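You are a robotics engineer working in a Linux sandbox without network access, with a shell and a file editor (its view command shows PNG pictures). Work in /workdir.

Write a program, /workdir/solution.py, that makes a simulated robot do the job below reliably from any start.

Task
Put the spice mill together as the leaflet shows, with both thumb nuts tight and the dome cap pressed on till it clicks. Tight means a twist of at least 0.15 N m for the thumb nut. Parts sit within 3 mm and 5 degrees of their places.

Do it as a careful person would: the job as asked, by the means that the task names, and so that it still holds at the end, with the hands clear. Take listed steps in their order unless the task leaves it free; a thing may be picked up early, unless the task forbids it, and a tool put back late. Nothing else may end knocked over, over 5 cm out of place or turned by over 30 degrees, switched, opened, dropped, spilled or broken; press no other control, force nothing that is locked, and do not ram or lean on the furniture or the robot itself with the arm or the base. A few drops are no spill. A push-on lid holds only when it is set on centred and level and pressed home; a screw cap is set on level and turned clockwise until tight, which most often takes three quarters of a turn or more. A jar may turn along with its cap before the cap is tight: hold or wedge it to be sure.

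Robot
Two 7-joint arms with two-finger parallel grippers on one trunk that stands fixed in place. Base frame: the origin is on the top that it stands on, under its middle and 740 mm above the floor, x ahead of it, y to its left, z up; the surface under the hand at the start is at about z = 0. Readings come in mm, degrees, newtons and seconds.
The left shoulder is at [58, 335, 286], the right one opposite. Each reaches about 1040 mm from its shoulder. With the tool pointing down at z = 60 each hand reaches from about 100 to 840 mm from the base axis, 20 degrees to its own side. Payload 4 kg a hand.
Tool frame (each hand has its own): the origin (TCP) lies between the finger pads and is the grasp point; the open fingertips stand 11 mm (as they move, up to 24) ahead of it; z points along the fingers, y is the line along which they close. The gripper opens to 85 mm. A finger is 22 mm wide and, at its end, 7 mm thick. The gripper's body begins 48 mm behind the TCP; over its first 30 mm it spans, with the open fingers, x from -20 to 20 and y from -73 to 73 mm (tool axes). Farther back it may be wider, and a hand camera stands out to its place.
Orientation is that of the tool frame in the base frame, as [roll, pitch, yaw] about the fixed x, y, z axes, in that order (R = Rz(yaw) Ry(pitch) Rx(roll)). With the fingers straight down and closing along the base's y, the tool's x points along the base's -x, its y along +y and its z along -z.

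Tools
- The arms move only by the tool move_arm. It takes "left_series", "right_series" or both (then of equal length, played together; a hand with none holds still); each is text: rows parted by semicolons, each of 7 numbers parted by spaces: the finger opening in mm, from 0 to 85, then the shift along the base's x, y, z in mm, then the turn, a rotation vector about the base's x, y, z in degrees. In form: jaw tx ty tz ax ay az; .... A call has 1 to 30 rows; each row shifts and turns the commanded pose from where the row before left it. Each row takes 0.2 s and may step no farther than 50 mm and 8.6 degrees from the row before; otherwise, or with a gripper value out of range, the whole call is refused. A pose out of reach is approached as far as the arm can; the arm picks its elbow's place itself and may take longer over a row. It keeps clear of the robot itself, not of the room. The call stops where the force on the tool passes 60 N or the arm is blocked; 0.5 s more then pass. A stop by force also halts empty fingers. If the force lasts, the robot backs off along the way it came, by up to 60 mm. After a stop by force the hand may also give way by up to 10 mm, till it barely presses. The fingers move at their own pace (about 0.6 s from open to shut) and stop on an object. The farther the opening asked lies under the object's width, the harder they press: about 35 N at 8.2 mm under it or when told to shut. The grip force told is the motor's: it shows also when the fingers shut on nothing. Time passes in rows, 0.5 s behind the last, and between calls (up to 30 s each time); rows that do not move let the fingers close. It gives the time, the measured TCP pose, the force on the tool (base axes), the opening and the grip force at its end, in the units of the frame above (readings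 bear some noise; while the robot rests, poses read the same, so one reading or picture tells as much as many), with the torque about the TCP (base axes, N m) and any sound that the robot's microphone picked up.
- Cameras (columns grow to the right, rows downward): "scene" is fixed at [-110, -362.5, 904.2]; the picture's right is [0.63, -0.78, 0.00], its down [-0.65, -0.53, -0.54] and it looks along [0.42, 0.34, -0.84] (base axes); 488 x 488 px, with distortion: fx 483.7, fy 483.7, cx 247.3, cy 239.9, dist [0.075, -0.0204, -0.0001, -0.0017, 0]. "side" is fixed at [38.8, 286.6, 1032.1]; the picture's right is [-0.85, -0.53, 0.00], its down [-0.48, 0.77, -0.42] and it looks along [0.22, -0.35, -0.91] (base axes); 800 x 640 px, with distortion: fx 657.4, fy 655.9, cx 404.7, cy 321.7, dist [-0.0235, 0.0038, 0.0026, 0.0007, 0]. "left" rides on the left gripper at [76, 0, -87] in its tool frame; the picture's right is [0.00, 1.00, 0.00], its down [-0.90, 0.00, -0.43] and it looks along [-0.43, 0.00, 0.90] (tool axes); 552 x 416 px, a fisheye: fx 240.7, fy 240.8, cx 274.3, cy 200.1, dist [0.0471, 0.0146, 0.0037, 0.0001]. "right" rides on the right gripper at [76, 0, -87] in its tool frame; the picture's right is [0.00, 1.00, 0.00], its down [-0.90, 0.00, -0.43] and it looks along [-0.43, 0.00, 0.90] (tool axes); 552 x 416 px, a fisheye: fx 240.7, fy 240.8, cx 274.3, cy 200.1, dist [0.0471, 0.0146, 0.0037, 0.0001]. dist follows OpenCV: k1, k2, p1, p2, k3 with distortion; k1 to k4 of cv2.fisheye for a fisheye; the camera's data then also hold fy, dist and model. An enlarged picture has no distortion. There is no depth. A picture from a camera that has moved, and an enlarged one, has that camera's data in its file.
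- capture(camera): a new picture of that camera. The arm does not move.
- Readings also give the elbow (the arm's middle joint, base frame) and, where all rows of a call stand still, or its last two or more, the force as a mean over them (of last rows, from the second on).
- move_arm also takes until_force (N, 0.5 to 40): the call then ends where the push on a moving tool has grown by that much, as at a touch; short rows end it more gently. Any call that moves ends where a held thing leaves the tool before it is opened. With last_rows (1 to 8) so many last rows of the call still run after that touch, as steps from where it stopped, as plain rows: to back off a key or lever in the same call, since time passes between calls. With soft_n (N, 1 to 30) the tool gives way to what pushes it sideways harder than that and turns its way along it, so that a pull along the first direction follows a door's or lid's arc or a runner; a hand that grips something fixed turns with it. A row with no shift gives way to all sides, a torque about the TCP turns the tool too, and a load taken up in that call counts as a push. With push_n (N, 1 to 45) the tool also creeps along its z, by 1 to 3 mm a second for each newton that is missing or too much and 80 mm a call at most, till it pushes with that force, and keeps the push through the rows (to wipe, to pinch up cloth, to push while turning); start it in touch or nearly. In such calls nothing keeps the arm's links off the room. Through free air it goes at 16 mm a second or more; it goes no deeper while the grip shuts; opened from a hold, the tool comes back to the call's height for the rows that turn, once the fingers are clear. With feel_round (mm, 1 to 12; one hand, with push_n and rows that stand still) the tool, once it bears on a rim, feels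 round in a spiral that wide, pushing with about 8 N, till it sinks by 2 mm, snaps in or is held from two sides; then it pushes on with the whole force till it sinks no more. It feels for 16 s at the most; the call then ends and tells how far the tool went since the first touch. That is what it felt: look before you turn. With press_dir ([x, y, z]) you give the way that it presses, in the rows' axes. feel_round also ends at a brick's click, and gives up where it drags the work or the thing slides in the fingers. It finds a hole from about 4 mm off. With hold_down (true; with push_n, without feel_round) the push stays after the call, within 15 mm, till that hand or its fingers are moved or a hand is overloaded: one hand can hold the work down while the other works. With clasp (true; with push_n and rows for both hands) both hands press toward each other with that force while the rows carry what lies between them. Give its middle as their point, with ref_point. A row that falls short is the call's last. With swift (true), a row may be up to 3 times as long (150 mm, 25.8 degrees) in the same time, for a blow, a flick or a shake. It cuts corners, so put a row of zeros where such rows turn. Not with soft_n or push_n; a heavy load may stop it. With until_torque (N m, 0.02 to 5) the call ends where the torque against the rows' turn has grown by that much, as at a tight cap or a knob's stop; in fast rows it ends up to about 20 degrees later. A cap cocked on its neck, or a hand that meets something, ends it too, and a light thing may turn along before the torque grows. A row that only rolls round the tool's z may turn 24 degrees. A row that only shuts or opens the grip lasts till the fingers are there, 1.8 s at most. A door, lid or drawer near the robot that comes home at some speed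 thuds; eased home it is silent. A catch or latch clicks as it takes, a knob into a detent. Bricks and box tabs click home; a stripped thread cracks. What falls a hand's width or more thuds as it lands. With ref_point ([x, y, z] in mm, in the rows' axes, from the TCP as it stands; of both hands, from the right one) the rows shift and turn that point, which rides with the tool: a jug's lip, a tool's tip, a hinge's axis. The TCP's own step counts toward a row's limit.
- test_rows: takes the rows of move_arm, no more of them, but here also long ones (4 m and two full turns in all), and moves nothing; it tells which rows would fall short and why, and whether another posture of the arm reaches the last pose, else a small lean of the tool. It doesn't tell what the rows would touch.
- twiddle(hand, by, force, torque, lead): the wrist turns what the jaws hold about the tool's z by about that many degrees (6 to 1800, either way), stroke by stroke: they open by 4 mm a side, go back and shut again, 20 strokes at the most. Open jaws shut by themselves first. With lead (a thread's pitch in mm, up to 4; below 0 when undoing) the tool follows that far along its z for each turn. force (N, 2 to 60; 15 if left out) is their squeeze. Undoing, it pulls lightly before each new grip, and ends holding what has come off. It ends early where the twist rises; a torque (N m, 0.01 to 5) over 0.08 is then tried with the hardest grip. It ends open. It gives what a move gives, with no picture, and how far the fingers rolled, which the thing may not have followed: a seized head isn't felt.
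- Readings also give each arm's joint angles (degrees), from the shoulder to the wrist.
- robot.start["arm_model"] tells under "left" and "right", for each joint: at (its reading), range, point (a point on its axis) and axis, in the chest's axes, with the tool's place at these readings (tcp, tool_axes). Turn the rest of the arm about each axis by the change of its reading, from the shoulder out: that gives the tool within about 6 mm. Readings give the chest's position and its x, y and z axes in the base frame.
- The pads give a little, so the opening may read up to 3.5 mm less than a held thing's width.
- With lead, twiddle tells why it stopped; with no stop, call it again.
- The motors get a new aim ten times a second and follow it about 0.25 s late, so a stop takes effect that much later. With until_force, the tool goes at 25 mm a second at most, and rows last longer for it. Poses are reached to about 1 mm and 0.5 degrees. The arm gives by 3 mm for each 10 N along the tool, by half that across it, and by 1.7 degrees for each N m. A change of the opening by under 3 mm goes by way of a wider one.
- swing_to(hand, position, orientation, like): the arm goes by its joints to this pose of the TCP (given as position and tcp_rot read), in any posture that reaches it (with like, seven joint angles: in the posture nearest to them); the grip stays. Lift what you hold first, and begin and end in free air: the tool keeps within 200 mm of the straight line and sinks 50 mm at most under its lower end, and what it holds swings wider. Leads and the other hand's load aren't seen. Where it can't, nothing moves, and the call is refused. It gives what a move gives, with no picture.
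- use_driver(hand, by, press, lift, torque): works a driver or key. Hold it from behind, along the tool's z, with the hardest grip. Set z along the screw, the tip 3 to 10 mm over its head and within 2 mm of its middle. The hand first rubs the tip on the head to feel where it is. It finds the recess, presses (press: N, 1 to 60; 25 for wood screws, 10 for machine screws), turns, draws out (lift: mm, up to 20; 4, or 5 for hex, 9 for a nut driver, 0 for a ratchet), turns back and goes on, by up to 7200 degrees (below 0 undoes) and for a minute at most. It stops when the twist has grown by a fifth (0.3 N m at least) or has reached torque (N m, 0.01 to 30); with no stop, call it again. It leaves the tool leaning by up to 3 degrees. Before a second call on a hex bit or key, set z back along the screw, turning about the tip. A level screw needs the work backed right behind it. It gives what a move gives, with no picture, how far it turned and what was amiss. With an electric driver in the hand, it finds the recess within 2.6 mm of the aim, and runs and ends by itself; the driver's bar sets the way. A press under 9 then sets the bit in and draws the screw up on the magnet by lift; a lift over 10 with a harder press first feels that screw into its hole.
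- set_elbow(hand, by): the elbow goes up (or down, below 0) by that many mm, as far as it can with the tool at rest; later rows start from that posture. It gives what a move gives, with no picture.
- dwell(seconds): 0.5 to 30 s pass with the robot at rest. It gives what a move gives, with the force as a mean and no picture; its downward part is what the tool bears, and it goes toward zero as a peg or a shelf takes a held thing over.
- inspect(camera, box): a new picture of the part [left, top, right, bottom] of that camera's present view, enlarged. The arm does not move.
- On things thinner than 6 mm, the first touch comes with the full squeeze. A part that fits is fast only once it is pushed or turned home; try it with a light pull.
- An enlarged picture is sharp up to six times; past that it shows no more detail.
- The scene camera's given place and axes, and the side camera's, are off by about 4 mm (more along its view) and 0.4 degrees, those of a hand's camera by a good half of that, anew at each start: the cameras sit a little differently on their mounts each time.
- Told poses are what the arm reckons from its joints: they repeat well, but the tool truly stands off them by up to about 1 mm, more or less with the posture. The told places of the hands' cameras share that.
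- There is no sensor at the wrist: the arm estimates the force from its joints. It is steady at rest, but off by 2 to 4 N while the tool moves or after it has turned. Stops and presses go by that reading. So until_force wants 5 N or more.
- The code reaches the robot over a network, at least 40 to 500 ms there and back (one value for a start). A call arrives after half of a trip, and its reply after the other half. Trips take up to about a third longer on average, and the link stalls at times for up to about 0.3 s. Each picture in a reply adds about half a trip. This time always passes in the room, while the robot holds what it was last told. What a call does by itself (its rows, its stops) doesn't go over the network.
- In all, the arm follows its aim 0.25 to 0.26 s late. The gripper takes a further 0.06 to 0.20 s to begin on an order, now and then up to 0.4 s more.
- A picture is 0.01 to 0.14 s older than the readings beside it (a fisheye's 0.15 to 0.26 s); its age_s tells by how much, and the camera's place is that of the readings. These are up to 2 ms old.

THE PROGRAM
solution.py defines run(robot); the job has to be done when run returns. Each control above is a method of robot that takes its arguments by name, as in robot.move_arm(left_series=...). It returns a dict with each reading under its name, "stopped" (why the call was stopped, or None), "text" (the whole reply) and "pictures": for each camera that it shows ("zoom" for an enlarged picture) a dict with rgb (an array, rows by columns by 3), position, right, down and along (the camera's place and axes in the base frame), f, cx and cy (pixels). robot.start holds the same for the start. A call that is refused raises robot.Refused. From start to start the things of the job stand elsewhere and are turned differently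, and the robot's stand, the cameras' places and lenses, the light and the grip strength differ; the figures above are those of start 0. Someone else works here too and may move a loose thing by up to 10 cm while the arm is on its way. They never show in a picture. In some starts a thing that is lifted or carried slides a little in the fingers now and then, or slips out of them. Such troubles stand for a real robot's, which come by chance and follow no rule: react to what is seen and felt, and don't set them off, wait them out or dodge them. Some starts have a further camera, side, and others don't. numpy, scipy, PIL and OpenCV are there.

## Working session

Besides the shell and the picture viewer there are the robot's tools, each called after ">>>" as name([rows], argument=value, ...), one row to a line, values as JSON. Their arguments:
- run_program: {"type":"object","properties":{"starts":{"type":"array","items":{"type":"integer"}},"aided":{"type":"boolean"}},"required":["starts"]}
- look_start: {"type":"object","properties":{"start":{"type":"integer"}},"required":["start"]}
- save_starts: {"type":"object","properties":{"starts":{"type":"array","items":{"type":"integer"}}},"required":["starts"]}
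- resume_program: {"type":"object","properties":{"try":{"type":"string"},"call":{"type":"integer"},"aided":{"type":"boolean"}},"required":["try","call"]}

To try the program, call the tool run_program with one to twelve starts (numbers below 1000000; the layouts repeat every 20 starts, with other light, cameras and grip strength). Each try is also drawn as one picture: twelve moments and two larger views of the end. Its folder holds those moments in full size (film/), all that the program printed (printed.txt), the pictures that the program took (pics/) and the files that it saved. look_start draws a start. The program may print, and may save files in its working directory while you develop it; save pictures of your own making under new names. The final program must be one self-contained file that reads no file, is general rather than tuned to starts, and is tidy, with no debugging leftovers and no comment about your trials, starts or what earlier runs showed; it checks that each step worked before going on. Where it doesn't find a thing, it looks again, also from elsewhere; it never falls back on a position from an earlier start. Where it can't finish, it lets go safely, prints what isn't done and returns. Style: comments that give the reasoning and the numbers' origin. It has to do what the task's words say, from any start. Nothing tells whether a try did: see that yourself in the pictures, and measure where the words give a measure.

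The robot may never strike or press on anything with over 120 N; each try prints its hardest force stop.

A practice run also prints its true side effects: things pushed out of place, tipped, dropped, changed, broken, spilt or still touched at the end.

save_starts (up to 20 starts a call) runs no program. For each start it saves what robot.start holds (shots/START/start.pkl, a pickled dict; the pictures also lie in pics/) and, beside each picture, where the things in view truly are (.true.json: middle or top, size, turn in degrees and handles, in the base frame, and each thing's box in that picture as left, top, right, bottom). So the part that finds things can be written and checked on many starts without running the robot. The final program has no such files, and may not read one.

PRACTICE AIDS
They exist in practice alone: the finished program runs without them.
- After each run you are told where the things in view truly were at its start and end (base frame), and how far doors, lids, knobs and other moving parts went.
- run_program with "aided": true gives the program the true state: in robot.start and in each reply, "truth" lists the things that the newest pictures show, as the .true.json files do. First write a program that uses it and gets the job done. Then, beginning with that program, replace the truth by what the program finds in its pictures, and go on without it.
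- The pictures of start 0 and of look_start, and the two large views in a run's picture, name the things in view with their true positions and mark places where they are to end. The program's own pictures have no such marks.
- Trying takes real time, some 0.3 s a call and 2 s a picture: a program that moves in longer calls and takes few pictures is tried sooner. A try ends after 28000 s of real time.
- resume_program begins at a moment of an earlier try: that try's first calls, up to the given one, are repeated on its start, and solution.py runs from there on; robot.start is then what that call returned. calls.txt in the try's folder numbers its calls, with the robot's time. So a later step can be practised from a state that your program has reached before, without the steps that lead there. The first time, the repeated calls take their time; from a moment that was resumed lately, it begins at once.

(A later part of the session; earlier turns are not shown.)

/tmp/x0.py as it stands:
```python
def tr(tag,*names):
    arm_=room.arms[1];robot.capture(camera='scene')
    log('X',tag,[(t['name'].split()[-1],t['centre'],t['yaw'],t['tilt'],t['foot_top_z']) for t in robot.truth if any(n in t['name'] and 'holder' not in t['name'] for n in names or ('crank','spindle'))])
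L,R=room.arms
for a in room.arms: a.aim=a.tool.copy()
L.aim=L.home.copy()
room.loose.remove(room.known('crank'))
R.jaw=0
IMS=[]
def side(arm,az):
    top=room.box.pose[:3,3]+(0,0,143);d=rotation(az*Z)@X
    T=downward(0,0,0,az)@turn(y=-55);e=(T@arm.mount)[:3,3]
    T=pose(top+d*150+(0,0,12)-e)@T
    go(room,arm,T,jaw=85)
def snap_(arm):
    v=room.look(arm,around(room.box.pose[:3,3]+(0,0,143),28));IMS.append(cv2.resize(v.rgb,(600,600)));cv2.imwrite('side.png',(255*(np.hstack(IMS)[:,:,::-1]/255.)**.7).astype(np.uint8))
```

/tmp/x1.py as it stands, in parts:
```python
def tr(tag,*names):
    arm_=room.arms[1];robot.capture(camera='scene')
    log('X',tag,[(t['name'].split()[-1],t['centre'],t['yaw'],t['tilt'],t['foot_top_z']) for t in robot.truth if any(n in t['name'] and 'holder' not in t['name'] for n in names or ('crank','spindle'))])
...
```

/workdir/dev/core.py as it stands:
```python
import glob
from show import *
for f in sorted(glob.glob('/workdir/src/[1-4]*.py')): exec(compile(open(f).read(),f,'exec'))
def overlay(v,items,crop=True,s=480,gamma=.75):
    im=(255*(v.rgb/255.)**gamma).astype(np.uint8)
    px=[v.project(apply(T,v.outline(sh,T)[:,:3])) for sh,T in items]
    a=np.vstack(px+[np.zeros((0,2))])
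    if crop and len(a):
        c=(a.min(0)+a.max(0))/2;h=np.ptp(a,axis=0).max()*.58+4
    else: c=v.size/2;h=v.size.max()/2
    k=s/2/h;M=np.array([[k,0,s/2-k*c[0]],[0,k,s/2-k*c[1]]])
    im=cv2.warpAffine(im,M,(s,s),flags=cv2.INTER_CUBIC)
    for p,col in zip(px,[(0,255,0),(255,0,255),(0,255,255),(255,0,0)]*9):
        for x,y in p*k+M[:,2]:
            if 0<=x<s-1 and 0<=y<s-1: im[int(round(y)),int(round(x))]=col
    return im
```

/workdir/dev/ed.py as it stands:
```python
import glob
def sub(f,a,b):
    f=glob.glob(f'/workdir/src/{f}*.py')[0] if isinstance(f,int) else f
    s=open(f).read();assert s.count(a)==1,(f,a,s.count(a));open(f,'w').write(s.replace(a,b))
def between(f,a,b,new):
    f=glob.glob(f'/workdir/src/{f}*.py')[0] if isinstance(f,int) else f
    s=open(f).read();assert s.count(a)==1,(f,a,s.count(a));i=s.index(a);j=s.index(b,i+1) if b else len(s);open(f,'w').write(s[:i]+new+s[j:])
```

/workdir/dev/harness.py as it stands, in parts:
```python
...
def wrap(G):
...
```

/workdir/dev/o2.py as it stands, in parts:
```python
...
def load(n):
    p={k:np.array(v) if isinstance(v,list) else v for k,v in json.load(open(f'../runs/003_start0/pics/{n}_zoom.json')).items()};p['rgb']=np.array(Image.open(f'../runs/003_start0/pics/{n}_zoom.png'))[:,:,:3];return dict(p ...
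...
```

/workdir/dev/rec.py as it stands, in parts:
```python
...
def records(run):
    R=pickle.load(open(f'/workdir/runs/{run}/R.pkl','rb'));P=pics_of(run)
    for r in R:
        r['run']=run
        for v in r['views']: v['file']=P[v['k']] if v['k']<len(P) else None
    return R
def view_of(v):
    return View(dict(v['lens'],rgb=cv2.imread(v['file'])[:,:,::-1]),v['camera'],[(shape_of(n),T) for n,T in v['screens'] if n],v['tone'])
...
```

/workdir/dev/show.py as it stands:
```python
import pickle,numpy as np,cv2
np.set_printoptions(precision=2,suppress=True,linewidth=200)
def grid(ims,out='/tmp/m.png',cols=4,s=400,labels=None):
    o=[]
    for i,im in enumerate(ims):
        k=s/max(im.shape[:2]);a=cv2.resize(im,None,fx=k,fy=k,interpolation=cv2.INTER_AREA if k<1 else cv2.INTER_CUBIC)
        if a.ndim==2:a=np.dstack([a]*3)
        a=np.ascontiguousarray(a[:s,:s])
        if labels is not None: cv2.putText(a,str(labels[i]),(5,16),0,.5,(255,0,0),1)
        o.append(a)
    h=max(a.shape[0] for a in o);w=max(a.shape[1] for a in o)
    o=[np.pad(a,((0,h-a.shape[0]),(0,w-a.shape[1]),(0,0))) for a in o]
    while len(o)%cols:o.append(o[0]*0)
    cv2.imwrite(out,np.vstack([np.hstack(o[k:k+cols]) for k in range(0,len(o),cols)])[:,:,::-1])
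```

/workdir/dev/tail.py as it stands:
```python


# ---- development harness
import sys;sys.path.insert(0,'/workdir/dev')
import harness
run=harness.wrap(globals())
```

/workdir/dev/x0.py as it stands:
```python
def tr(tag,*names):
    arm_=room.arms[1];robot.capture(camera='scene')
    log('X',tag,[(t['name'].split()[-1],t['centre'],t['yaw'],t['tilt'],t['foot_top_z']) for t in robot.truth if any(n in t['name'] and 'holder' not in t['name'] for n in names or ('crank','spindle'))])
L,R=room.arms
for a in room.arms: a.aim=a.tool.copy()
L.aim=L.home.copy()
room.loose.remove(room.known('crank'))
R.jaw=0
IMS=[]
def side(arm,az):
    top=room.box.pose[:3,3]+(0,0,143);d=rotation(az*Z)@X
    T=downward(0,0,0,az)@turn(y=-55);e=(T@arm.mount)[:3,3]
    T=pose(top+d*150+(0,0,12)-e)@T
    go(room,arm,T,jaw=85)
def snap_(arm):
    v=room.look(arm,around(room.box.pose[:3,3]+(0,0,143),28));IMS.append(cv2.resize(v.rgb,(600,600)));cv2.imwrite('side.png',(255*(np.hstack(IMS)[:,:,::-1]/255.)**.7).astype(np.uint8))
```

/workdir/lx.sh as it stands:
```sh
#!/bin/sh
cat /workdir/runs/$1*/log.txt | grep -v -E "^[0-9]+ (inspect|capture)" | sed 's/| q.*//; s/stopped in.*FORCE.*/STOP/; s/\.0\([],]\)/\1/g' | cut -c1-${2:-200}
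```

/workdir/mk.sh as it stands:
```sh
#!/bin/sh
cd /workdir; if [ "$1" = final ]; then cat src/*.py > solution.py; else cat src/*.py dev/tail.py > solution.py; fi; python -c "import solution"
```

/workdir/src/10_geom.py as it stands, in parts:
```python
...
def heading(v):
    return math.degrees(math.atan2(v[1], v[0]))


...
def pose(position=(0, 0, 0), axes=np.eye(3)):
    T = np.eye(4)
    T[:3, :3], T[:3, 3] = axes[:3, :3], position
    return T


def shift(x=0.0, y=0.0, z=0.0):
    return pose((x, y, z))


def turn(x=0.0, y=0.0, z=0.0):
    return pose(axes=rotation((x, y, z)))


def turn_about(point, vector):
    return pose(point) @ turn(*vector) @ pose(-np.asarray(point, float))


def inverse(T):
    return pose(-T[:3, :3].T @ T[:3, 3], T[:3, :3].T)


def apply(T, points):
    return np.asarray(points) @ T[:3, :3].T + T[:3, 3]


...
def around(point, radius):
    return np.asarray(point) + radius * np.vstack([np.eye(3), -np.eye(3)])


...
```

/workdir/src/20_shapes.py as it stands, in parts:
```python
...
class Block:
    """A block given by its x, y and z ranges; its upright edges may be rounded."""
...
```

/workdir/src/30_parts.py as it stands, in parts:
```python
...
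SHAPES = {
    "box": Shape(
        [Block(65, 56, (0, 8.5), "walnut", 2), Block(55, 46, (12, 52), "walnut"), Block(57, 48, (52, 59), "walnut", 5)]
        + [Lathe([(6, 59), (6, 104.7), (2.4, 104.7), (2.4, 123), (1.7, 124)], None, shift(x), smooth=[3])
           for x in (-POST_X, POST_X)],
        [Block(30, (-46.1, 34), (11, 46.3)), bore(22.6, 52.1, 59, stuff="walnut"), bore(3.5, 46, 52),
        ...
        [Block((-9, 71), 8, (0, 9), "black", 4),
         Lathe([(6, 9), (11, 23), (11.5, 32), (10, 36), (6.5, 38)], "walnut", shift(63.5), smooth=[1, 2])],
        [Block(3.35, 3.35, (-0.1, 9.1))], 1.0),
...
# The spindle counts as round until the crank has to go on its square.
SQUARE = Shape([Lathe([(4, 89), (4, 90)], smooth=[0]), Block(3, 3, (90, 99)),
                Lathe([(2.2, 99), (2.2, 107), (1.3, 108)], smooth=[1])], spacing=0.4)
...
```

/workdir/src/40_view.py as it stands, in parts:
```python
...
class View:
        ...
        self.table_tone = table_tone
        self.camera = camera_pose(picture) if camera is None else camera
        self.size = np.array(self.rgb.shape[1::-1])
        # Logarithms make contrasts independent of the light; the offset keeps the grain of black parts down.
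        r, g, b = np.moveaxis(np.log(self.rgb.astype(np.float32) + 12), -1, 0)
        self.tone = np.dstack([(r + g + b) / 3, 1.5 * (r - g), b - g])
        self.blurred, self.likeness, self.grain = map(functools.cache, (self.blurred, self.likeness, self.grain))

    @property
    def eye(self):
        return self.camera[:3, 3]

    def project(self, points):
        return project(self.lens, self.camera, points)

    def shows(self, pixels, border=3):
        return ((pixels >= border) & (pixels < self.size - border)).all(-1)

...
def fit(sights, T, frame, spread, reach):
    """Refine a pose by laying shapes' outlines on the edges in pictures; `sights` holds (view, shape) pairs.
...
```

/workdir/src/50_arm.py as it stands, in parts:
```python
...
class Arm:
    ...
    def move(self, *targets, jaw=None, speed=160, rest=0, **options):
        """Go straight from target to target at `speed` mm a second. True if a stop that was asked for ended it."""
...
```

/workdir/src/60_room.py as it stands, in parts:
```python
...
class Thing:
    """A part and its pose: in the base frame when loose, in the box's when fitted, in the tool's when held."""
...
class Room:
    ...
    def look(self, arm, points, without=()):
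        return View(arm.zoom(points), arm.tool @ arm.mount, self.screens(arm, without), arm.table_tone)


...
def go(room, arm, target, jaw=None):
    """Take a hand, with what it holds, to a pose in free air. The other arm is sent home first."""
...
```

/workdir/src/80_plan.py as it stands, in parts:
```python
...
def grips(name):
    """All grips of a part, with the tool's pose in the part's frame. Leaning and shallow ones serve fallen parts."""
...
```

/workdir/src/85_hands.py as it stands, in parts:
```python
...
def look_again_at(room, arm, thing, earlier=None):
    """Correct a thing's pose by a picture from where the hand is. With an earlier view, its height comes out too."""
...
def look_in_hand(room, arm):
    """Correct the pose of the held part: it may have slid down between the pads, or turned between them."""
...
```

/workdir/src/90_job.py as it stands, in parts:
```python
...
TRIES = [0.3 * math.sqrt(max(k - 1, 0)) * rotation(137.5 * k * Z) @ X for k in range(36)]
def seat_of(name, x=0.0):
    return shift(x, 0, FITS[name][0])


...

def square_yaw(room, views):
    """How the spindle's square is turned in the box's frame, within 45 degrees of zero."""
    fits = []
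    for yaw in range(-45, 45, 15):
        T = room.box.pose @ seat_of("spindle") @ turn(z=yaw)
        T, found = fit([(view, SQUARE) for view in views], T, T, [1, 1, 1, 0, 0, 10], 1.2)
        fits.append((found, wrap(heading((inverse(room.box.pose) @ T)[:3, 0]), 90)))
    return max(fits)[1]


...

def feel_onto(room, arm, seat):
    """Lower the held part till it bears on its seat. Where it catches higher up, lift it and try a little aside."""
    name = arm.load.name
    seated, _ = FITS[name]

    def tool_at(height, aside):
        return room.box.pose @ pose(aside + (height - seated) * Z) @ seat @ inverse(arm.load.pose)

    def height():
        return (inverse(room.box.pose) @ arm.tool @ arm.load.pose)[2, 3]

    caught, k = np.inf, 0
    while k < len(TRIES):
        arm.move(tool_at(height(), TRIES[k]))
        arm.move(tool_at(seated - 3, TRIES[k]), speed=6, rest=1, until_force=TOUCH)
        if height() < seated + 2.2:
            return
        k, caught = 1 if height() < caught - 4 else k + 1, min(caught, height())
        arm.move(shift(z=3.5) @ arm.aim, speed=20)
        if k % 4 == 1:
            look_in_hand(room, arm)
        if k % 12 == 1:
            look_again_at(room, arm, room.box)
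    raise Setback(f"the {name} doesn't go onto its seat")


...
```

```bash
cd /workdir && for n in ring spindle hopper bridge nut collar crank cap; do grep -h "FIT look_in_hand $n" runs/0{1[5-9],2}*/log.txt | cut -c20-120 | head -22; done
```

```text
ring 1 0.91 [-0.01  0.06 -0.09] [ 0.  -0.7 -0. ] err[-0.1 -0.  -0.3] yaw-10 tilt0
ring 1 0.89 [ 0.05  0.01 -0.07] [ 0.   0.1 -0. ] err[-0.7 -0.3 -0.5] yaw-10 tilt1
ring 1 0.90 [-0.29  0.05  0.01] [-0.  -0.4  0. ] err[-0.3  0.7 -0.5] yaw-15 tilt0
ring 1 0.89 [-0.04 -0.02  0.16] [-0.   0.2 -0. ] err[-0.1 -0.  -0.1] yaw-15 tilt0
ring 1 0.94 [-0.52  0.01  0.66] [-0.  -0.4  0. ] err[ 0.1  0.2 -0.6] yaw-90 tilt0
ring 1 0.87 [ 0.09 -0.06  0.3 ] [-0.  -0.9  0. ] err[ 0.  -0.6 -0.9] yaw-90 tilt0
ring 1 0.93 [-0.15  0.01 -0.26] [ 0.   1.8 -0. ] err[ 0.3  0.2 -0.5] yaw-90 tilt2
ring 1 0.88 [-0.6   0.08 -0.12] [-0.  10.7  0. ] err[ 0.1 -0.4 -1.1] yaw-90 tilt12
ring 1 0.94 [-0.38  0.03  0.89] [-0.  -0.4  0. ] err[ 0.5 -0.1 -0.1] yaw-88 tilt0
ring 1 0.87 [ 0.23 -0.03  0.32] [-0.  -1.5 -0. ] err[ 0.6 -0.7 -0.8] yaw-88 tilt0
ring 1 0.95 [0.06 0.08 0.37] [-0.  -0.2 -0. ] err[-0.2  0.  -1.1] yaw34 tilt0
ring 1 0.93 [ 0.09 -0.01 -0.17] [-0.   0.2  0. ] err[-0.3  0.5 -1.5] yaw34 tilt1
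spindle 1 0.94 [-0.18 -0.02 -0.52] [-0.1 -0.2 -0. ] err[-0.  -0.3 -0.8] yaw-98 tilt0
spindle 1 0.92 [-0.15 -0.01  0.25] [-0.   0.2 -0. ] err[-0.9 -0.1 -0.4] yaw-98 tilt0
spindle 1 0.93 [-0.01  0.02  0.93] [ 0.  -0.2 -0. ] err[-0.4  0.5 -1.1] yaw-98 tilt0
spindle 1 0.88 [ 0.34  0.04 -0.51] [-0.  -0.1 -0. ] err[-0.7 -0.5  0. ] yaw-98 tilt0
spindle 1 0.95 [-0.21  0.03  0.37] [ 0.1  0.  -0. ] err[-1.   0.5 -0.9] yaw-21 tilt0
spindle 1 0.92 [ 0.02  0.04 -0.03] [-0.   0.1 -0. ] err[-0.1 -0.1 -0.8] yaw-21 tilt0
spindle 1 0.95 [-0.5   0.14  0.87] [ 0.  -0.4 -0. ] err[-0.1  0.5 -1.3] yaw138 tilt0
spindle 1 0.87 [-0.25 -0.01  0.26] [-0.   0.3  0. ] err[ 0.2  0.6 -1.9] yaw138 tilt0
hopper 1 0.94 [-0.36  0.04  0.37] [-0.  -0.4 -0. ] err[-0.2 -0.1 -0.9] yaw-137 tilt0
hopper 1 0.92 [ 0.04  0.01 -0.07] [-0.   0.1 -0. ] err[-0.8  0.3 -0.8] yaw-137 tilt1
hopper 1 0.95 [-0.45  0.01  0.43] [-0.  -0.4 -0. ] err[ 0.1 -0.1 -1.1] yaw-137 tilt0
hopper 1 0.91 [ 0.04  0.03 -0.13] [-0.   0.1 -0. ] err[-0.3  0.  -1. ] yaw-137 tilt0
hopper 1 0.97 [-0.62  0.07  0.56] [ 0.  -0.5  0. ] err[-0.1 -0.1 -0.5] yaw75 tilt0
hopper 1 0.96 [ 0.01 -0.02  0.05] [-0.  0. -0.] err[ 0.  -0.2  0. ] yaw75 tilt0
hopper 1 0.94 [-0.96  0.06  0.96] [ 0.1 -0.5  0. ] err[-0.3  0.7 -1.8] yaw48 tilt0
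hopper 1 0.91 [ 0.03  0.01 -0.04] [0.1 0.1 0. ] err[ 0.2  0.1 -2. ] yaw48 tilt0
bridge 1 0.98 [-0.2   0.02  2.23] [-0.  -0.4 -0.1] err[-0.2  0.8 -1.1] yaw-90 tilt0
bridge 1 0.98 [ 0.23 -0.02 -0.39] [ 0.   0.2 -0. ] err[-0.2  0.4 -0.7] yaw-90 tilt1
bridge 1 0.99 [-0.33  0.05  1.96] [-0.  -0.5 -0.1] err[ 0.2 -0.5 -1. ] yaw-90 tilt0
bridge 1 0.99 [ 0.11  0.01 -0.2 ] [ 0.   0.1 -0. ] err[-0.2  0.8 -1. ] yaw-90 tilt1
bridge 1 0.98 [ 0.01  0.04 -0.6 ] [0.  0.3 0. ] err[-0.1 -0.  -0.1] yaw-178 tilt0
bridge 1 1.00 [ 0.07 -0.   -0.17] [0.  0.1 0. ] err[-0.6  0.1 -0.6] yaw-178 tilt0
bridge 1 0.97 [ 0.18 -0.05 -0.01] [-0.   0.2  0.1] err[-0.1  0.3  0.4] yaw-172 tilt1
bridge 1 0.99 [ 0.09 -0.02 -0.24] [0.  0.3 0. ] err[0.1 0.2 0.8] yaw-172 tilt1
bridge 1 0.98 [ 0.01 -0.01 -0.02] [ 0.  0. -0.] err[ 0.6  0.1 -0.2] yaw-172 tilt1
nut 1 0.98 [-0.4   0.09  0.84] [ 0.  -0.7  0. ] err[-0.8  0.9 -1.5] yaw-140 tilt0
nut 1 0.96 [-0.04 -0.    0.06] [ 0. -0.  0.] err[-1.   0.4 -1.6] yaw-140 tilt1
nut 1 0.98 [-0.66  0.06  1.67] [ 0. -1. -0.] err[-0.6  0.5 -0.6] yaw-112 tilt0
nut 1 0.95 [ 0.05  0.03 -0.09] [ 0.  -0.1 -0. ] err[-1.5  1.2 -1.2] yaw-112 tilt1
nut 1 0.98 [-0.36  0.01  0.26] [-0. -1. -0.] err[-0.3  0.3 -0.3] yaw-173 tilt1
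nut 1 0.98 [-0.02 -0.    0.01] [-0.  -0.1 -0. ] err[-0.5  0.1 -0.5] yaw-173 tilt1
nut 1 0.98 [-0.77  0.12  1.5 ] [ 0.  -1.1  0. ] err[-0.5  0.3 -1.8] yaw163 tilt1
nut 1 0.97 [-0.01  0.01 -0.06] [ 0.  -0.4  0. ] err[-0.5  0.3 -1.9] yaw163 tilt1
collar 1 0.96 [ 0.24  0.05 -0.34] [-0.  -0.4 -0. ] err[-1.   0.9 -0.6] yaw-152 tilt0
collar 1 0.96 [ 0.08  0.01 -0.08] [-0.   0.2 -0. ] err[-0.7  0.  -0.6] yaw-152 tilt0
collar 1 0.98 [-0.4   0.09  0.29] [ 0.  -0.3 -0. ] err[ 0.2  0.7 -0.1] yaw79 tilt0
collar 1 0.99 [-0.03  0.07  0.  ] [-0.   0.1 -0. ] err[-0.   0.7 -0.8] yaw79 tilt0
crank 1 0.66 [ 0.33  0.15 -0.51] [-0.  -0.1  0.1] err[ 0.4  0.6 -0.8] yaw2 tilt0
crank 1 0.33 [ 0.09  0.09 -2.55] [ 0.  -0.9 -0. ] err[2.3 0.7 1.1] yaw2 tilt0
crank 1 0.42 [ 1.12  0.04 -0.9 ] [-0.  -2.7  0. ] err[-0.1  0.6 -0.5] yaw2 tilt0
crank 1 0.59 [ 1.38  0.04 -2.88] [-0.  3.  0.] err[ 1.1  0.7 -2.4] yaw2 tilt0
crank 1 0.50 [ 0.36  0.11 -0.67] [0.  2.9 0.1] err[ 2.   0.6 -4.7] yaw2 tilt0
crank 1 0.41 [-0.02  0.1  -2.63] [-0.  -3.9  0.1] err[-1.3  0.5 -2.7] yaw2 tilt0
crank 1 0.45 [ 0.31  0.16 -2.22] [-0.1 -1.4  0.1] err[ 0.5  0.5 -7.1] yaw2 tilt0
crank 1 0.51 [-0.75  0.1  -0.27] [ 0.  -2.2  0.1] err[ 1.4  0.6 -9.2] yaw2 tilt0
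crank 1 0.45 [ 2.19  0.06 -3.03] [ 0.1 -2.2  0.1] err[ 0.6  0.6 -6.4] yaw2 tilt0
crank 1 0.66 [ 0.07 -0.02  0.04] [ 0.  -0.1  0.1] err[-0.5  0.5 -0.5] yaw32 tilt0
crank 1 0.41 [-0.63  0.34 -1.64] [ 0.  -1.  -0.2] err[0.9 1.  1. ] yaw32 tilt0
crank 1 0.43 [ 0.79 -0.1  -0.28] [-0.  -2.6 -0. ] err[-1.2  0.2 -0.2] yaw32 tilt0
crank 1 0.58 [ 0.95 -0.08 -2.13] [0.1 2.9 0. ] err[-0.2  0.8 -2.3] yaw32 tilt0
crank 1 0.48 [-0.19  0.03  2.58] [ 0.1 -1.   0.2] err[ 1.1  1.4 -7.3] yaw32 tilt0
crank 1 0.40 [ 0.31  0.01 -2.61] [ 0.1 -3.9  0. ] err[-1.5 -0.1 -1.9] yaw32 tilt0
crank 1 0.41 [ 0.4  -0.04 -1.33] [ 0.  -2.5  0.1] err[-0.1  0.8 -7.2] yaw32 tilt0
crank 1 0.51 [-0.76 -0.01 -0.48] [ 0.  -1.5  0.2] err[ 0.5  1.2 -8.2] yaw32 tilt0
crank 1 0.42 [ 1.63 -0.02 -1.99] [ 0.1 -2.3 -0. ] err[-0.7  0.4 -6.5] yaw32 tilt0
crank 1 0.65 [-0.05 -0.05 -0.04] [-0.1  0.1 -0. ] err[-0.4  0.5 -0.5] yaw32 tilt0
crank 1 0.40 [-0.72  0.38 -1.71] [ 0.  -0.9 -0.1] err[1.1 0.9 1. ] yaw32 tilt0
crank 1 0.42 [ 0.72 -0.07 -0.33] [ 0.  -2.5 -0. ] err[-1.   0.2 -0.2] yaw32 tilt0
crank 1 0.58 [ 0.85 -0.08 -2.11] [ 0.   3.  -0.1] err[-0.   0.8 -2.4] yaw32 tilt0
cap 1 0.94 [-0.94  0.05  0.95] [ 0.  -0.6 -0. ] err[-0.2 -0.5  0.1] yaw177 tilt0
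cap 1 0.95 [-0.54 -0.01  0.89] [0.  1.4 0. ] err[-0.5 -0.9 -1.4] yaw177 tilt1
cap 1 0.87 [-0.01  0.03  0.27] [ 0. -0. -0.] err[0.3 0.2 0.3] yaw43 tilt0
cap 1 0.85 [ 0.    0.01 -0.47] [ 0.   0.1 -0. ] err[0.1 0.1 0.6] yaw47 tilt0
cap 1 0.86 [-0.28 -0.02  1.05] [0.  0.7 0. ] err[0.3 0.4 0.5] yaw38 tilt0
cap 1 0.85 [-0.21  0.04 -0.14] [ 0.  -4.9  0. ] err[-0.1  0.2  1.8] yaw117 tilt0
```

```bash
cd /workdir && grep STEP runs/023_start7/log.txt; awk '{print $2}' runs/023_start7/log.txt | grep -E "^(mo|sw|tw|inspect|capture)$" | sort | uniq -c; ls runs/023_start7/pics | head -20; ./lx.sh 023_start7 200 | sed -n '/STEP fit the crank/,/STEP put the dome/p' | cut -c1-170
```

```text
STEP put the drawer in call 64 cpu 16 t128
STEP push the drawer home call 97 cpu 19 t195
STEP fit the grinding ring call 109 cpu 20 t228
STEP fit the spindle call 134 cpu 22 t282
STEP fit the hopper call 156 cpu 24 t322
STEP fit the bridge call 181 cpu 26 t379
STEP put the first thumb nut on call 210 cpu 28 t440
STEP tighten the first thumb nut call 231 cpu 30 t476
STEP put the second thumb nut on call 254 cpu 31 t660
STEP tighten the second thumb nut call 279 cpu 33 t709
STEP fit the collar call 306 cpu 35 t917
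STEP fit the crank call 331 cpu 37 t968
STEP put the dome cap on call 356 cpu 39 t1016
STEP press the dome cap home call 380 cpu 41 t1068
STEP press the dome cap home call 385 cpu 41 t1078
STEP press the dome cap home call 390 cpu 41 t1086
     14 capture
    123 inspect
    243 mo
     11 sw
      6 tw
000_left.json
000_left.png
000_right.json
000_right.png
000_scene.json
000_scene.png
000_side.json
000_side.png
006_zoom.json
006_zoom.png
008_zoom.json
008_zoom.png
012_zoom.json
012_zoom.png
014_zoom.json
014_zoom.png
017_left.json
017_left.png
019_left.json
019_left.png
STEP fit the crank call 331 cpu 37 t968
  PLAN crank [ 451.1  -145.78   19.05] ('right', np.float64(3.0), 'tilt', 0, 'grip', np.int64(0)) 0.5s
332 mo r  t972 413.7,-210.8,198.9 -179.7,-0.1,59.9 F0.4,0,-1.7 Mz-0.09 w85.2/0  
333 mo r until_force=12.0 t976 413.2,-210.7,135.2 -179.7,-0.1,59.9 F1.5,-1.7,1.1 Mz-0.11 w85.2/0  
  REC look_down_at crank 0.87 [0.17 0.31 0.  ] err[0.2 0.6 0.1] yaw-121 tilt0
335 mo r until_force=12.0 t981 450.4,-146.3,76.3 179.9,-0.3,59.3 F-1.2,2,-0.3 Mz0.01 w26.8/0  
  FIT look_again_at crank 1 0.80 [-0.03  0.41 -0.  ] [ 0.  -0.  -0.2] err[0.1 1.  0. ] yaw-121 tilt0
  FIT look_again_at crank 2 0.72 [-0.05 -0.2  -0.44] [-0. -0. -0.] err[ 0.1  0.8 -0.4] yaw-121 tilt0
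337 mo r  t982 450.4,-146.3,76.5 179.9,-0.3,59.3 F-1.1,2,-0.4 Mz-0.01 w26.8/0  
338 mo r until_force=9.0 t986 450.6,-145.6,25.7 179.9,-0.3,59.3 F0.3,1,-0.1 Mz0.04 w26.8/0  
339 mo r  t987 450.7,-145.6,25.8 179.9,-0.3,59.3 F0.4,0.9,-0.2 Mz0.02 w16/35  
340 mo r  t988 450.9,-145.8,61.3 179.9,-0.3,59.3 F0.7,-0.6,-3.3 Mz-0.18 w16/34  
341 mo r  t993 371.1,40.5,181 179.9,-0.1,-172.7 F1.2,1.7,-2.8 Mz0.29 w16/35  
342 mo r until_force=12.0 t994 370.8,40.2,178.2 179.9,-0.1,-172.7 F0.9,0.4,0.6 Mz0.14 w16/34  
  REC look_down_at box 1.14 [-0.72 -0.06 -0.  ] err[ 0.2  0.2 -0.5] yaw7 tilt0
344 mo r until_force=12.0 t998 326,63.4,198.5 179.9,-0.1,-172.7 F0.1,-1.5,0.2 Mz-0.28 w16/34  
  FIT square_yaw SQUARE 1 0.70 [-0.16  0.26  0.04] [ 0.   0.  10.1] 
  FIT square_yaw SQUARE 1 0.69 [-0.07  0.3   0.05] [ 0.   0.  -3.9] 
  FIT square_yaw SQUARE 1 0.63 [-0.08  0.33  0.05] [-0.   0.  -8.4] 
  FIT square_yaw SQUARE 1 0.63 [0.02 0.28 0.07] [-0.   0.  -0.1] 
  FIT square_yaw SQUARE 1 0.87 [0.37 0.88 0.06] [-0.   0.  21.5] 
  FIT square_yaw SQUARE 1 0.88 [0.62 0.74 0.03] [-0.   0.   7.8] 
  SQUARE 37.79335821873238
  FIT look_in_hand crank 1 0.86 [-0.6   0.05  1.64] [ 0.  -1.5 -0.1] err[-0.3  0.4 -1.3] yaw7 tilt0
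347 mo r until_force=12.0 t1000 320.1,53.7,190.1 179.9,-1.5,-135.2 F0,1,-0.8 Mz0.32 w16/35  
  FIT look_again_at box 1 0.94 [-0.42 -0.02 -0.  ] [ 0. -0.  0.] err[-0.3  0.2 -0.5] yaw7 tilt0
  FIT look_again_at box 2 0.96 [ 0.24  0.03 -0.3 ] [0. 0. 0.] err[-0.   0.2 -0.8] yaw7 tilt0
  FIT look_in_hand crank 1 0.81 [ 0.13 -0.03 -0.35] [-0.   0.2 -0. ] err[ 0.7  0.3 -1.4] yaw45 tilt1
> feel_onto
350 mo r  t1002 319.9,53.5,190.8 179.9,-1.5,-135.2 F-0.2,1.1,-0.9 Mz0.23 w16/35  
351 mo r until_force=6.0 t1008 320,54.4,162.5 179.9,-1.6,-135.2 F0.4,-0.8,2.4 Mz0.19 w16/34 STOP
352 mo r  t1013 329.9,34.3,164.1 180,-1.5,-173 F0.1,-0.7,0.3 Mz-0.09 w16/35  
353 mo r  t1014 329.8,34.4,164.1 180,-1.5,-173 F0.4,-0.8,0.5 Mz-0.08 w26/0  
354 mo r  t1016 329.8,34.3,189.5 179.9,-1.5,-173 F0.9,-0.7,-0.7 Mz-0.27 w26/0  
  FIT look_again_at box 1 0.96 [0.29 0.67 0.  ] [-0. -0. -0.] err[ 0.3  0.9 -0.8] yaw7 tilt0
  FIT check_seated crank 1 0.71 [ 0.05  1.14 -4.1 ] [-0.8  2.8  2.2] err[-3.1  0.1 -0.9] yaw9 tilt9
STEP put the dome cap on call 356 cpu 39 t1016
```

```bash
cd /workdir && grep -B8 "  SQUARE" runs/023_start0/log.txt | grep -E "inspect|SQUARE -?[0-9.]+$"; grep -B1 "look_in_hand crank" runs/023_start0/log.txt | grep inspect | head -3; cd dev; cat full.py; python - <<'E'
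from rec import *
R=records('023_start7');rs=[r for r in R if r['name']=='SQUARE'];r=max(rs,key=lambda r:r['r'][1])
v=view_of(r['views'][0]);ims=[v.rgb,overlay(v,[(SQUARE,r['r'][0])],crop=False)]
r=[r for r in R if r['name']=='crank' and r['who']=='look_in_hand'][0];v=view_of(r['views'][0]);ims+=[overlay(v,[(SHAPES['crank'],r['r'][0])],crop=False)]
R=records('023_start0');rs=[r for r in R if r['name']=='SQUARE'];r=max(rs,key=lambda r:r['r'][1])
v=view_of(r['views'][0]);ims+=[v.rgb,overlay(v,[(SQUARE,r['r'][0])],crop=False)]
r=[r for r in R if r['name']=='crank' and r['who']=='look_in_hand'][0];v=view_of(r['views'][0]);ims+=[overlay(v,[(SHAPES['crank'],r['r'][0])],crop=False)]
grid(ims,s=560,cols=3)
E
```

```text
349 inspect {'camera': 'left', 'box': [268, 205, 360, 297]}
  SQUARE 29.99999999999997
497 inspect {'camera': 'left', 'box': [268, 204, 360, 296]}
  SQUARE 29.99999999999997
643 inspect {'camera': 'left', 'box': [270, 202, 362, 294]}
  SQUARE -0.438550134378211
350 inspect {'camera': 'left', 'box': [197, 151, 346, 301]}
353 inspect {'camera': 'left', 'box': [197, 151, 347, 301]}
357 inspect {'camera': 'left', 'box': [197, 150, 347, 301]}
import glob,sys,time,types
sys.path.insert(0,'/workdir/dev')
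from show import *
from spy import NAMES
from lay import truth
for f in sorted(glob.glob('/workdir/src/*.py')): exec(compile(open(f).read(),f,'exec'))
exec(open('/workdir/dev/core.py').read().split("'exec'))\n")[1])
def true_thing(t):
    n=NAMES[t['name']];sh=SHAPES[n]
    return Thing(n,pose(t['centre'])@turn(z=t['yaw'])@pose(-sh.centre))
def fake_room(s):
    room=Room(types.SimpleNamespace(start=pickle.load(open(f'/workdir/shots/{s}/start.pkl','rb'))))
    for t in truth(s):
        if t['name']=='leaflet':
            F=shift(*t['centre'][:2])@turn(z=t['yaw']+90)@shift(-96.5);room.leaflet=F;room.fixtures+=[(sh,F@T) for sh,T in LEAFLET];room.table[1]=(F[0,3]+205,600)
        else:
            th=true_thing(t);th.pose[2,3]=0
            if t['tilt']>5: th.pose=pose(t['centre'])@turn(z=-60)@turn(y=88)@pose(-th.shape.centre)
            room.loose.append(th)
    room.front_known=True
    for arm in room.arms: arm.set_home(330, min(120 * np.sign(arm.shoulder[1]), room.table[1, 1] - 115 - arm.shoulder[1]), 410)
    return room
```

View /tmp/m.png

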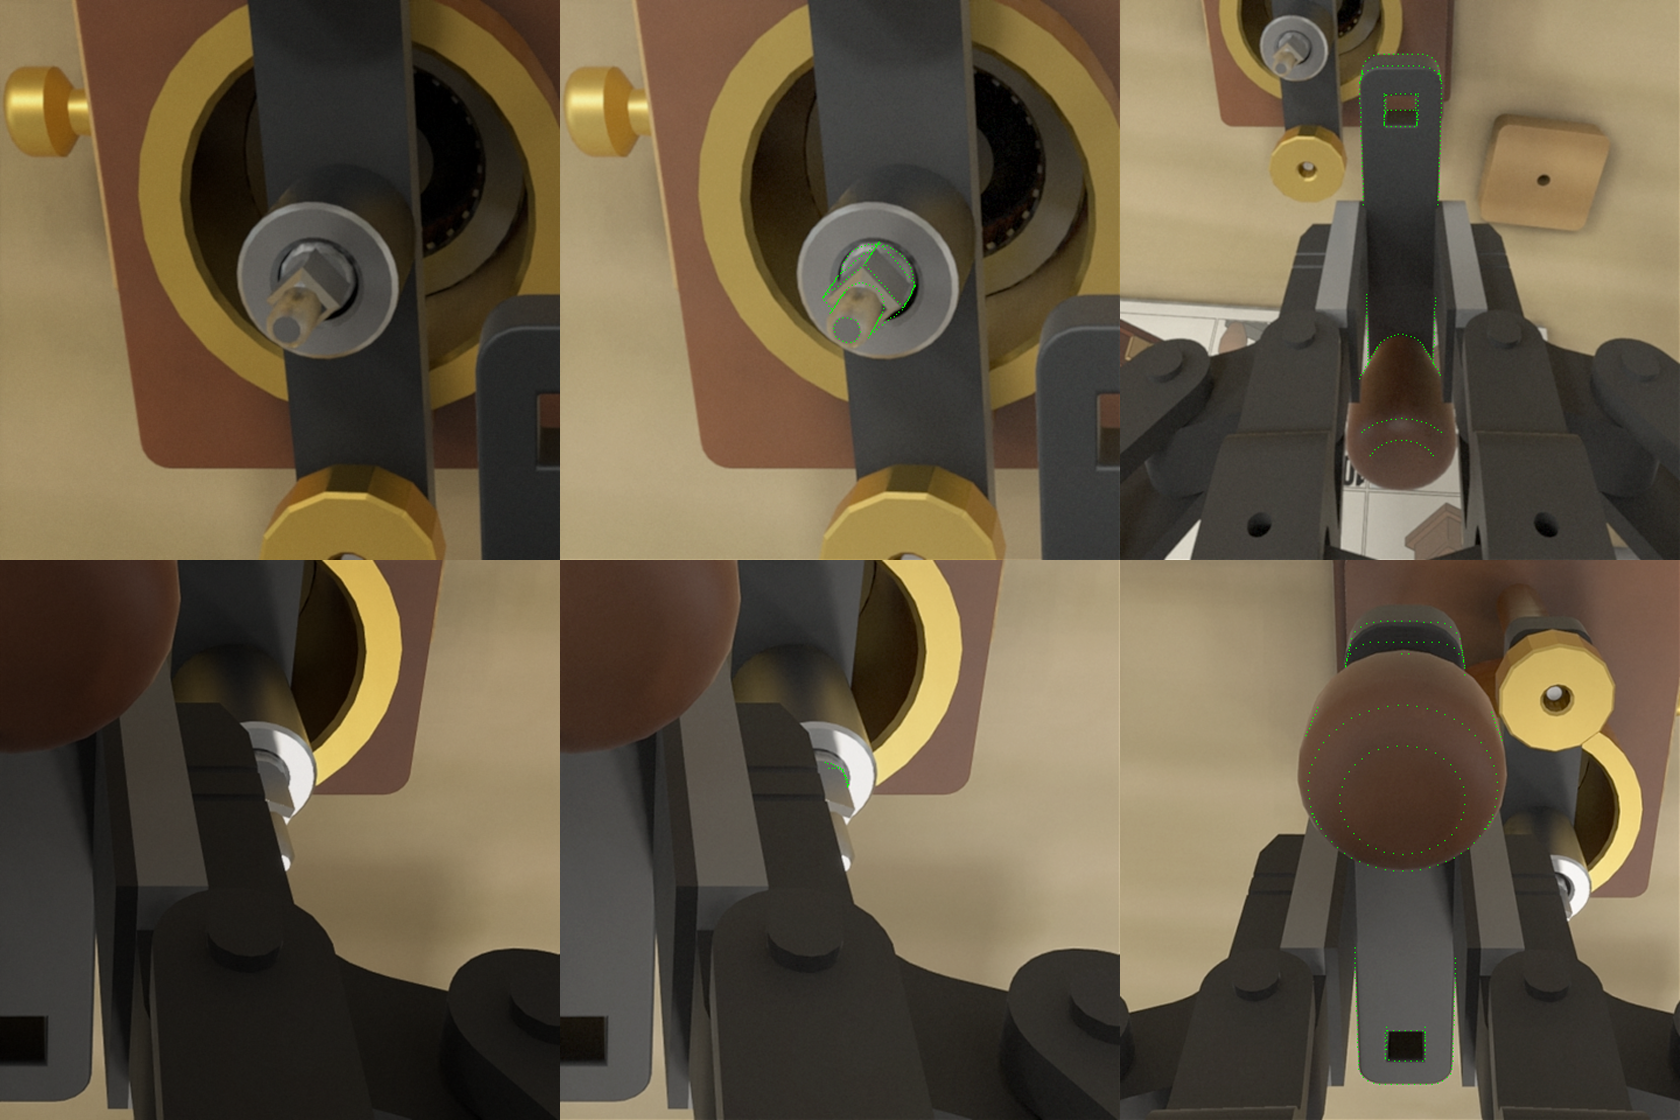

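```bash
cd /workdir && grep -h "FIT check_seated" runs/0*/log.txt | cut -c20-130 | sort; grep -B4 "slipped" runs/0*/log.txt | cut -c1-150; cd dev; python - <<'E'
from rec import *
R=records('023_start7')
for r in R[-14:]:
    print(r['who'],r['name'],[(t['name'],t['yaw'],t['tilt']) for t in r['truth'] if t['name'] in('grinding spindle','mill crank','wooden mill box')])
r=[r for r in R if r['who']=='check_seated' and r['name']=='crank'][0];print([(t['name'],t['yaw'],t['tilt']) for t in r['truth'] if t['name'] in('grinding spindle','mill crank','wooden mill box')])
E
```

```text
bridge 1 0.98 [ 0.13  0.51 -0.85] [0.1 0.2 0.1] err[ 0.1 -0.1 -1. ] yaw-90 tilt0
bridge 1 0.99 [ 1.2  -0.13  0.55] [ 0.1 -0.7 -0.4] err[-0.3 -0.1 -0.8] yaw-178 tilt0
bridge 1 0.99 [-0.08  0.32 -0.94] [0.1 0.2 0.2] err[-0.1 -0.  -1.1] yaw-90 tilt0
bridge 1 0.99 [0.18 0.02 1.17] [-0.1 -0.8  0.5] err[ 0.4 -0.1  0.5] yaw-172 tilt0
cap 1 0.83 [ 0.41 -0.41 -1.38] [-0.   0.5 -0. ] err[-0.4 -0.1 -0.6] yaw177 tilt1
collar 1 0.91 [ 0.52 -0.61  0.22] [ 0.1  0.1 -0. ] err[ 0.1  0.5 -0.3] yaw-152 tilt0
collar 1 0.95 [ 1.42  0.36 -1.06] [-0.2  0.2 -0. ] err[ 1.2  0.8 -1.5] yaw79 tilt0
crank 1 0.71 [ 0.05  1.14 -4.1 ] [-0.8  2.8  2.2] err[-3.1  0.1 -0.9] yaw9 tilt9
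drawer 1 0.84 [-0.21  0.78 -3.84] [-3.6  0.2  0.3] err[ 0.1  0.6 -3.6] yaw-90 tilt0
drawer 1 0.84 [-0.89  0.94 -3.27] [-3.5  0.2  0.1] err[ 0.4  0.4 -3.1] yaw-90 tilt0
drawer 1 0.96 [0.77 1.55 0.37] [ 2.5  0.1 -1.1] err[0.2 0.1 0.1] yaw2 tilt0
drawer 1 0.97 [-0.78  1.51  1.34] [ 2.5  0.1 -1.4] err[ 0.2 -1.1  1.2] yaw8 tilt0
drawer 1 0.99 [-0.57  1.18  1.45] [ 2.5 -0.  -1.5] err[ 0.5 -0.8  0.9] yaw8 tilt0
drawer 1 1.00 [-0.27  1.12  1.47] [ 1.8  0.2 -0.1] err[-0.4  0.4  1.2] yaw2 tilt0
drawer 1 1.00 [-0.72  0.82  2.2 ] [ 1.8 -0.   0.2] err[-0.5 -0.1  2. ] yaw8 tilt0
drawer 1 1.00 [-0.77  0.89  1.65] [ 2.1 -0.2  0. ] err[-0.4 -0.2  1.3] yaw3 tilt0
hopper 1 0.96 [ 0.01  0.66 -0.63] [-0.1  0.2  0. ] err[-0.   0.5 -1.1] yaw48 tilt0
hopper 1 0.98 [-0.22  1.09 -0.12] [-0.1  0.1  0. ] err[ 0.7 -0.1  0. ] yaw75 tilt0
hopper 1 0.98 [-0.65  0.81 -0.21] [-0.1 -0.   0. ] err[ 0.5  0.7 -0.2] yaw71 tilt0
hopper 1 0.99 [-0.89  0.34 -0.5 ] [ 0.1 -0.1 -0. ] err[ 0.6  0.3 -0.3] yaw-137 tilt0
hopper 1 0.99 [-1.1   0.1  -0.41] [-0.  -0.1 -0. ] err[-0.   0.6 -0.1] yaw-136 tilt0
nut 1 0.88 [0.   0.01 0.15] [-0.1 -0.5  0. ] err[-0.5 -0.2 -0.3] yaw-137 tilt0
nut 1 0.90 [ 0.19 -0.21 -1.12] [ 0.4  0.3 -0. ] err[-0.4  0.  -0.1] yaw-112 tilt0
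nut 1 0.90 [-0.14 -0.22  0.38] [ 0.5 -0.4 -0. ] err[ 0.1 -0.5  0.7] yaw134 tilt0
nut 1 0.92 [-0.34  0.05 -0.16] [ 0.  -0.6 -0. ] err[0.5 0.1 0.3] yaw155 tilt0
nut 1 0.93 [ 0.02 -0.21 -1.05] [ 0.2  0.6 -0. ] err[-0.   0.6 -0.3] yaw-140 tilt0
nut 1 0.94 [ 0.04 -0.34 -1.19] [ 0.3  0.6 -0. ] err[ 0.2 -0.6  0.3] yaw-173 tilt0
nut 1 0.96 [-0.18  0.07 -0.25] [ 0.2  0.6 -0. ] err[ 0.9  0.3 -0. ] yaw-168 tilt0
nut 1 0.99 [ 0.17  0.06 -1.48] [-0.2  0.4 -0. ] err[-0.1  0.9 -1.1] yaw159 tilt0
ring 1 0.90 [-0.34 -0.39 -1.02] [-0.3  2.1 -0. ] err[ 1.   0.3 -0.6] yaw-102 tilt0
ring 1 0.91 [ 0.24 -0.89 -1.17] [ 0.2  0.2 -0. ] err[-0.   1.1 -1.3] yaw34 tilt0
ring 1 0.91 [-0.18  0.38 -0.96] [ 0.  -0.1  0. ] err[ 0.3 -0.3 -0.6] yaw-13 tilt0
ring 1 0.92 [-0.11 -0.36 -0.88] [ 0.1  2.1 -0. ] err[ 1.1  0.4 -0.7] yaw-88 tilt0
ring 1 0.93 [-0.08 -0.42 -0.74] [ 0.2 -0.3  0. ] err[ 0.5  0.4 -0.5] yaw-15 tilt0
ring 1 0.94 [ 0.18  0.2  -0.91] [-0.1  0.1 -0. ] err[ 0.2 -0.  -0.6] yaw-92 tilt0
spindle 1 0.83 [ 0.11  0.2  -1.6 ] [ 0.3 -0.1 -0. ] err[-0.   0.4 -1.1] yaw138 tilt0
spindle 1 0.90 [ 0.08  0.37 -1.08] [ 0.4 -0.2 -0. ] err[-0.3  0.2  0. ] yaw-98 tilt0
spindle 1 0.90 [-0.78  0.19 -0.28] [ 0.3 -0.2  0. ] err[-0.3 -0.2  0.9] yaw-99 tilt0
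spindle 1 0.94 [-0.33  0.19 -0.58] [-0.2 -0.2  0. ] err[-0.4  0.5  0.1] yaw-21 tilt0
spindle 1 0.94 [-0.45 -0.24 -0.62] [-0.2 -0.1 -0. ] err[-0.5  0.6  0.4] yaw-7 tilt0
runs/017_start18/log.txt-58 mo l until_force=9.0 t99 117,-168.6,32.5 180,-0.1,-18.2 F-0.8,1.1,1.4 Mz0.01 w68.5/0  | q 79,46,-6,94,7,40,-71
runs/017_start18/log.txt-59 mo l  t101 117.1,-168.5,32.7 180,-0.1,-18.2 F-1,0.4,0.2 Mz-0.04 w58.1/32  | q 79,46,-6,94,7,40,-71
runs/017_start18/log.txt-60 mo l  t102 117.1,-168.3,68.1 180,-0.1,-18.2 F-0.6,0.6,-0.9 Mz-0.06 w58.1/31  | q 79,42,-7,93,7,45,-71
runs/017_start18/log.txt-61 mo l  t106 282.3,-36.2,148.1 179.5,0,-2.4 F-1.5,1,0.6 Mz0.01 w0/24 stopped in row 13 (left hand): the held thing left the 
runs/017_start18/log.txt:PRINT Trying to put the drawer in: the drawer slipped out of the fingers.
check_seated crank [('wooden mill box', 7.0, 0), ('grinding spindle', 100.0, 1), ('mill crank', 9.0, 9)]
look_down_at cap [('wooden mill box', 7.0, 0), ('grinding spindle', 100.0, 1), ('mill crank', 9.0, 9)]
look_again_at cap [('wooden mill box', 7.0, 0), ('grinding spindle', 100.0, 1), ('mill crank', 9.0, 9)]
look_again_at cap [('wooden mill box', 7.0, 0), ('grinding spindle', 100.0, 1), ('mill crank', 9.0, 9)]
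look_down_at box [('wooden mill box', 7.0, 0), ('grinding spindle', 100.0, 1), ('mill crank', 9.0, 9)]
look_in_hand cap [('wooden mill box', 7.0, 0), ('grinding spindle', 100.0, 1), ('mill crank', 9.0, 9)]
look_again_at box [('wooden mill box', 7.0, 0), ('grinding spindle', 100.0, 1), ('mill crank', 9.0, 9)]
look_again_at box [('wooden mill box', 7.0, 0), ('grinding spindle', 100.0, 1), ('mill crank', 9.0, 9)]
look_in_hand cap [('wooden mill box', 7.0, 0), ('grinding spindle', 100.0, 1), ('mill crank', 9.0, 9)]
look_again_at box [('wooden mill box', 7.0, 0), ('grinding spindle', 99.0, 1), ('mill crank', 9.0, 8)]
check_seated cap [('wooden mill box', 7.0, 0), ('grinding spindle', 99.0, 1), ('mill crank', 9.0, 8)]
look_again_at box [('wooden mill box', 7.0, 0), ('grinding spindle', 99.0, 1), ('mill crank', 9.0, 8)]
look_again_at box [('wooden mill box', 7.0, 0), ('grinding spindle', 99.0, 1), ('mill crank', 9.0, 8)]
look_again_at box [('wooden mill box', 7.0, 0), ('grinding spindle', 99.0, 1), ('mill crank', 9.0, 8)]
[('wooden mill box', 7.0, 0), ('grinding spindle', 100.0, 1), ('mill crank', 9.0, 9)]
```

```bash
cd /workdir && python - <<'E'
import sys;sys.path.insert(0,'dev')
from ed import *
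sub(30,'shift(63.5), smooth=[1, 2])]','shift(63.5), smooth=[1, 2, 3, 4])]')
sub(30,'Block(3, 3, (90, 99))','Block(2.85, 2.85, (90, 99))')
between(90,'def square_yaw','def feel_onto','''def square_yaw(room, arm):
    """How the spindle's square is turned in the box's frame, within 45 degrees of zero.

    Its outline alone looks the same for a turn either way, so it is looked at from two sides.
    """
    spindle = room.on_mill("spindle")
    T, views = room.box.pose @ spindle.pose, []
    top = apply(T, SQUARE.centre)
    for aside in (-30, 30):
        go(room, arm, pose(top, arm.aim) @ shift(-50, aside, -52))
        views.append(room.look(arm, around(top, 14), [spindle]))
    fits = [fit([(view, SQUARE) for view in views], T @ turn(z=yaw), T, [1, 1, 1, 0, 0, 10], 1.2)
            for yaw in range(-45, 45, 10)]
    return wrap(heading((inverse(room.box.pose) @ max(fits, key=second)[0])[:3, 0]), 90)


''')
sub(60,'''    @property
    def box(self):''','''    def on_mill(self, name, x=0.0):
        return next((thing for thing in self.fitted if thing.name == name and abs(thing.pose[0, 3] - x) < 9), None)

    @property
    def box(self):''')
E
./mk.sh; cat dev/x0.py > /tmp/x1.py && cat >> /tmp/x1.py <<'E'
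arm=R
g=[g for g in grips('crank') if g.for_fitting and g.cost==0][0]
arm.load=Thing('crank',inverse(g.tool),16)
axis=room.box.pose[:3,3]
home=pose(axes=arm.aim)
def spin(d):
    start=shift(z=1.5)@arm.aim
    arm.move(*[turn_about(axis,(0,0,y))@start for y in np.linspace(0,d,8)],rest=2);tr(f'spun {d}')
tr('start')
for d,off in ((-20,0),(-20,4),(-20,-8),(-20,12)):
    spin(d)
    arm.move(shift(z=32)@arm.aim,speed=30,rest=1);tr('lifted')
    go(room,arm,room.box.pose@shift(z=172)@g.tool)
    y=square_yaw(room,arm)
    goal=seat_of('crank')@turn(z=y+off+(90 if y<-15 else 0))
    go(room,arm,shift(z=25)@room.box.pose@goal@inverse(arm.load.pose))
    look_again_at(room,arm,room.box);look_in_hand(room,arm)
    TRIES[4:]=[]
    try: feel_onto(room,arm,goal);tr(f'on {off}')
    except Setback as e:
        tr(f'failed {off}');break
E
```

```text
(no output)
```

>>> resume_program(try="023_start7", call=351, aided=true)

```text
start 7: the program ran to its end; ended at 1102 s after 66 calls; force stops 0; side effects: mill crank is still touched; picture: runs/030_start7/film.png
truly, at the start (base frame, mm): wooden mill box middle [297.0, 27.0, 62.0], turned 8.0 degrees; little mill drawer middle [291.0, -133.0, 18.0], turned -88.0 degrees; grinding ring middle [117.0, 224.0, 10.0], turned -24.0 degrees; grinding spindle middle [242.0, 134.0, 54.0], turned 151.0 degrees; brass hopper middle [265.0, 252.0, 22.0], turned 76.0 degrees; bearing bridge middle [534.0, 270.0, 5.0], turned -156.0 degrees; steel collar middle [408.0, -71.0, 11.0], turned 77.0 degrees; mill crank middle [451.0, -146.0, 19.0], turned -121.0 degrees; thumb nut middle [431.0, -424.0, 7.0], turned 111.0 degrees; thumb nut middle [317.0, -235.0, 7.0], turned 154.0 degrees; dome cap middle [224.0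, -229.0, 9.0], turned 95.0 degrees; spindle holder middle [390.0, 150.0, 8.0], turned -90.0 degrees; leaflet middle [608.0, -24.0, 133.0], turned -87.0 degrees
truly, at the end (base frame, mm): wooden mill box middle [296.0, 30.0, 62.0], turned 7.0 degrees; little mill drawer middle [298.0, 10.0, 30.0], turned 7.0 degrees; grinding ring middle [297.0, 30.0, 62.0], turned 33.0 degrees; grinding spindle middle [296.0, 29.0, 100.0], turned 82.0 degrees; brass hopper middle [296.0, 31.0, 82.0], turned 48.0 degrees; bearing bridge middle [296.0, 30.0, 109.0], turned -172.0 degrees; steel collar middle [296.0, 29.0, 125.0], turned 79.0 degrees; mill crank middle [296.0, 63.0, 155.0], turned 90.0 degrees; thumb nut middle [338.0, 35.0, 121.0], turned 134.0 degrees; thumb nut middle [255.0, 24.0, 121.0], turned 155.0 degrees; dome cap middle [224.0, -229.0, 9.0], turned 95.0 degrees; spindle holder middle [390.0, 150.0, 8.0], turned -90.0 degrees; leaflet middle [608.0, -24.0, 133.0], turned -87.0 degrees
```

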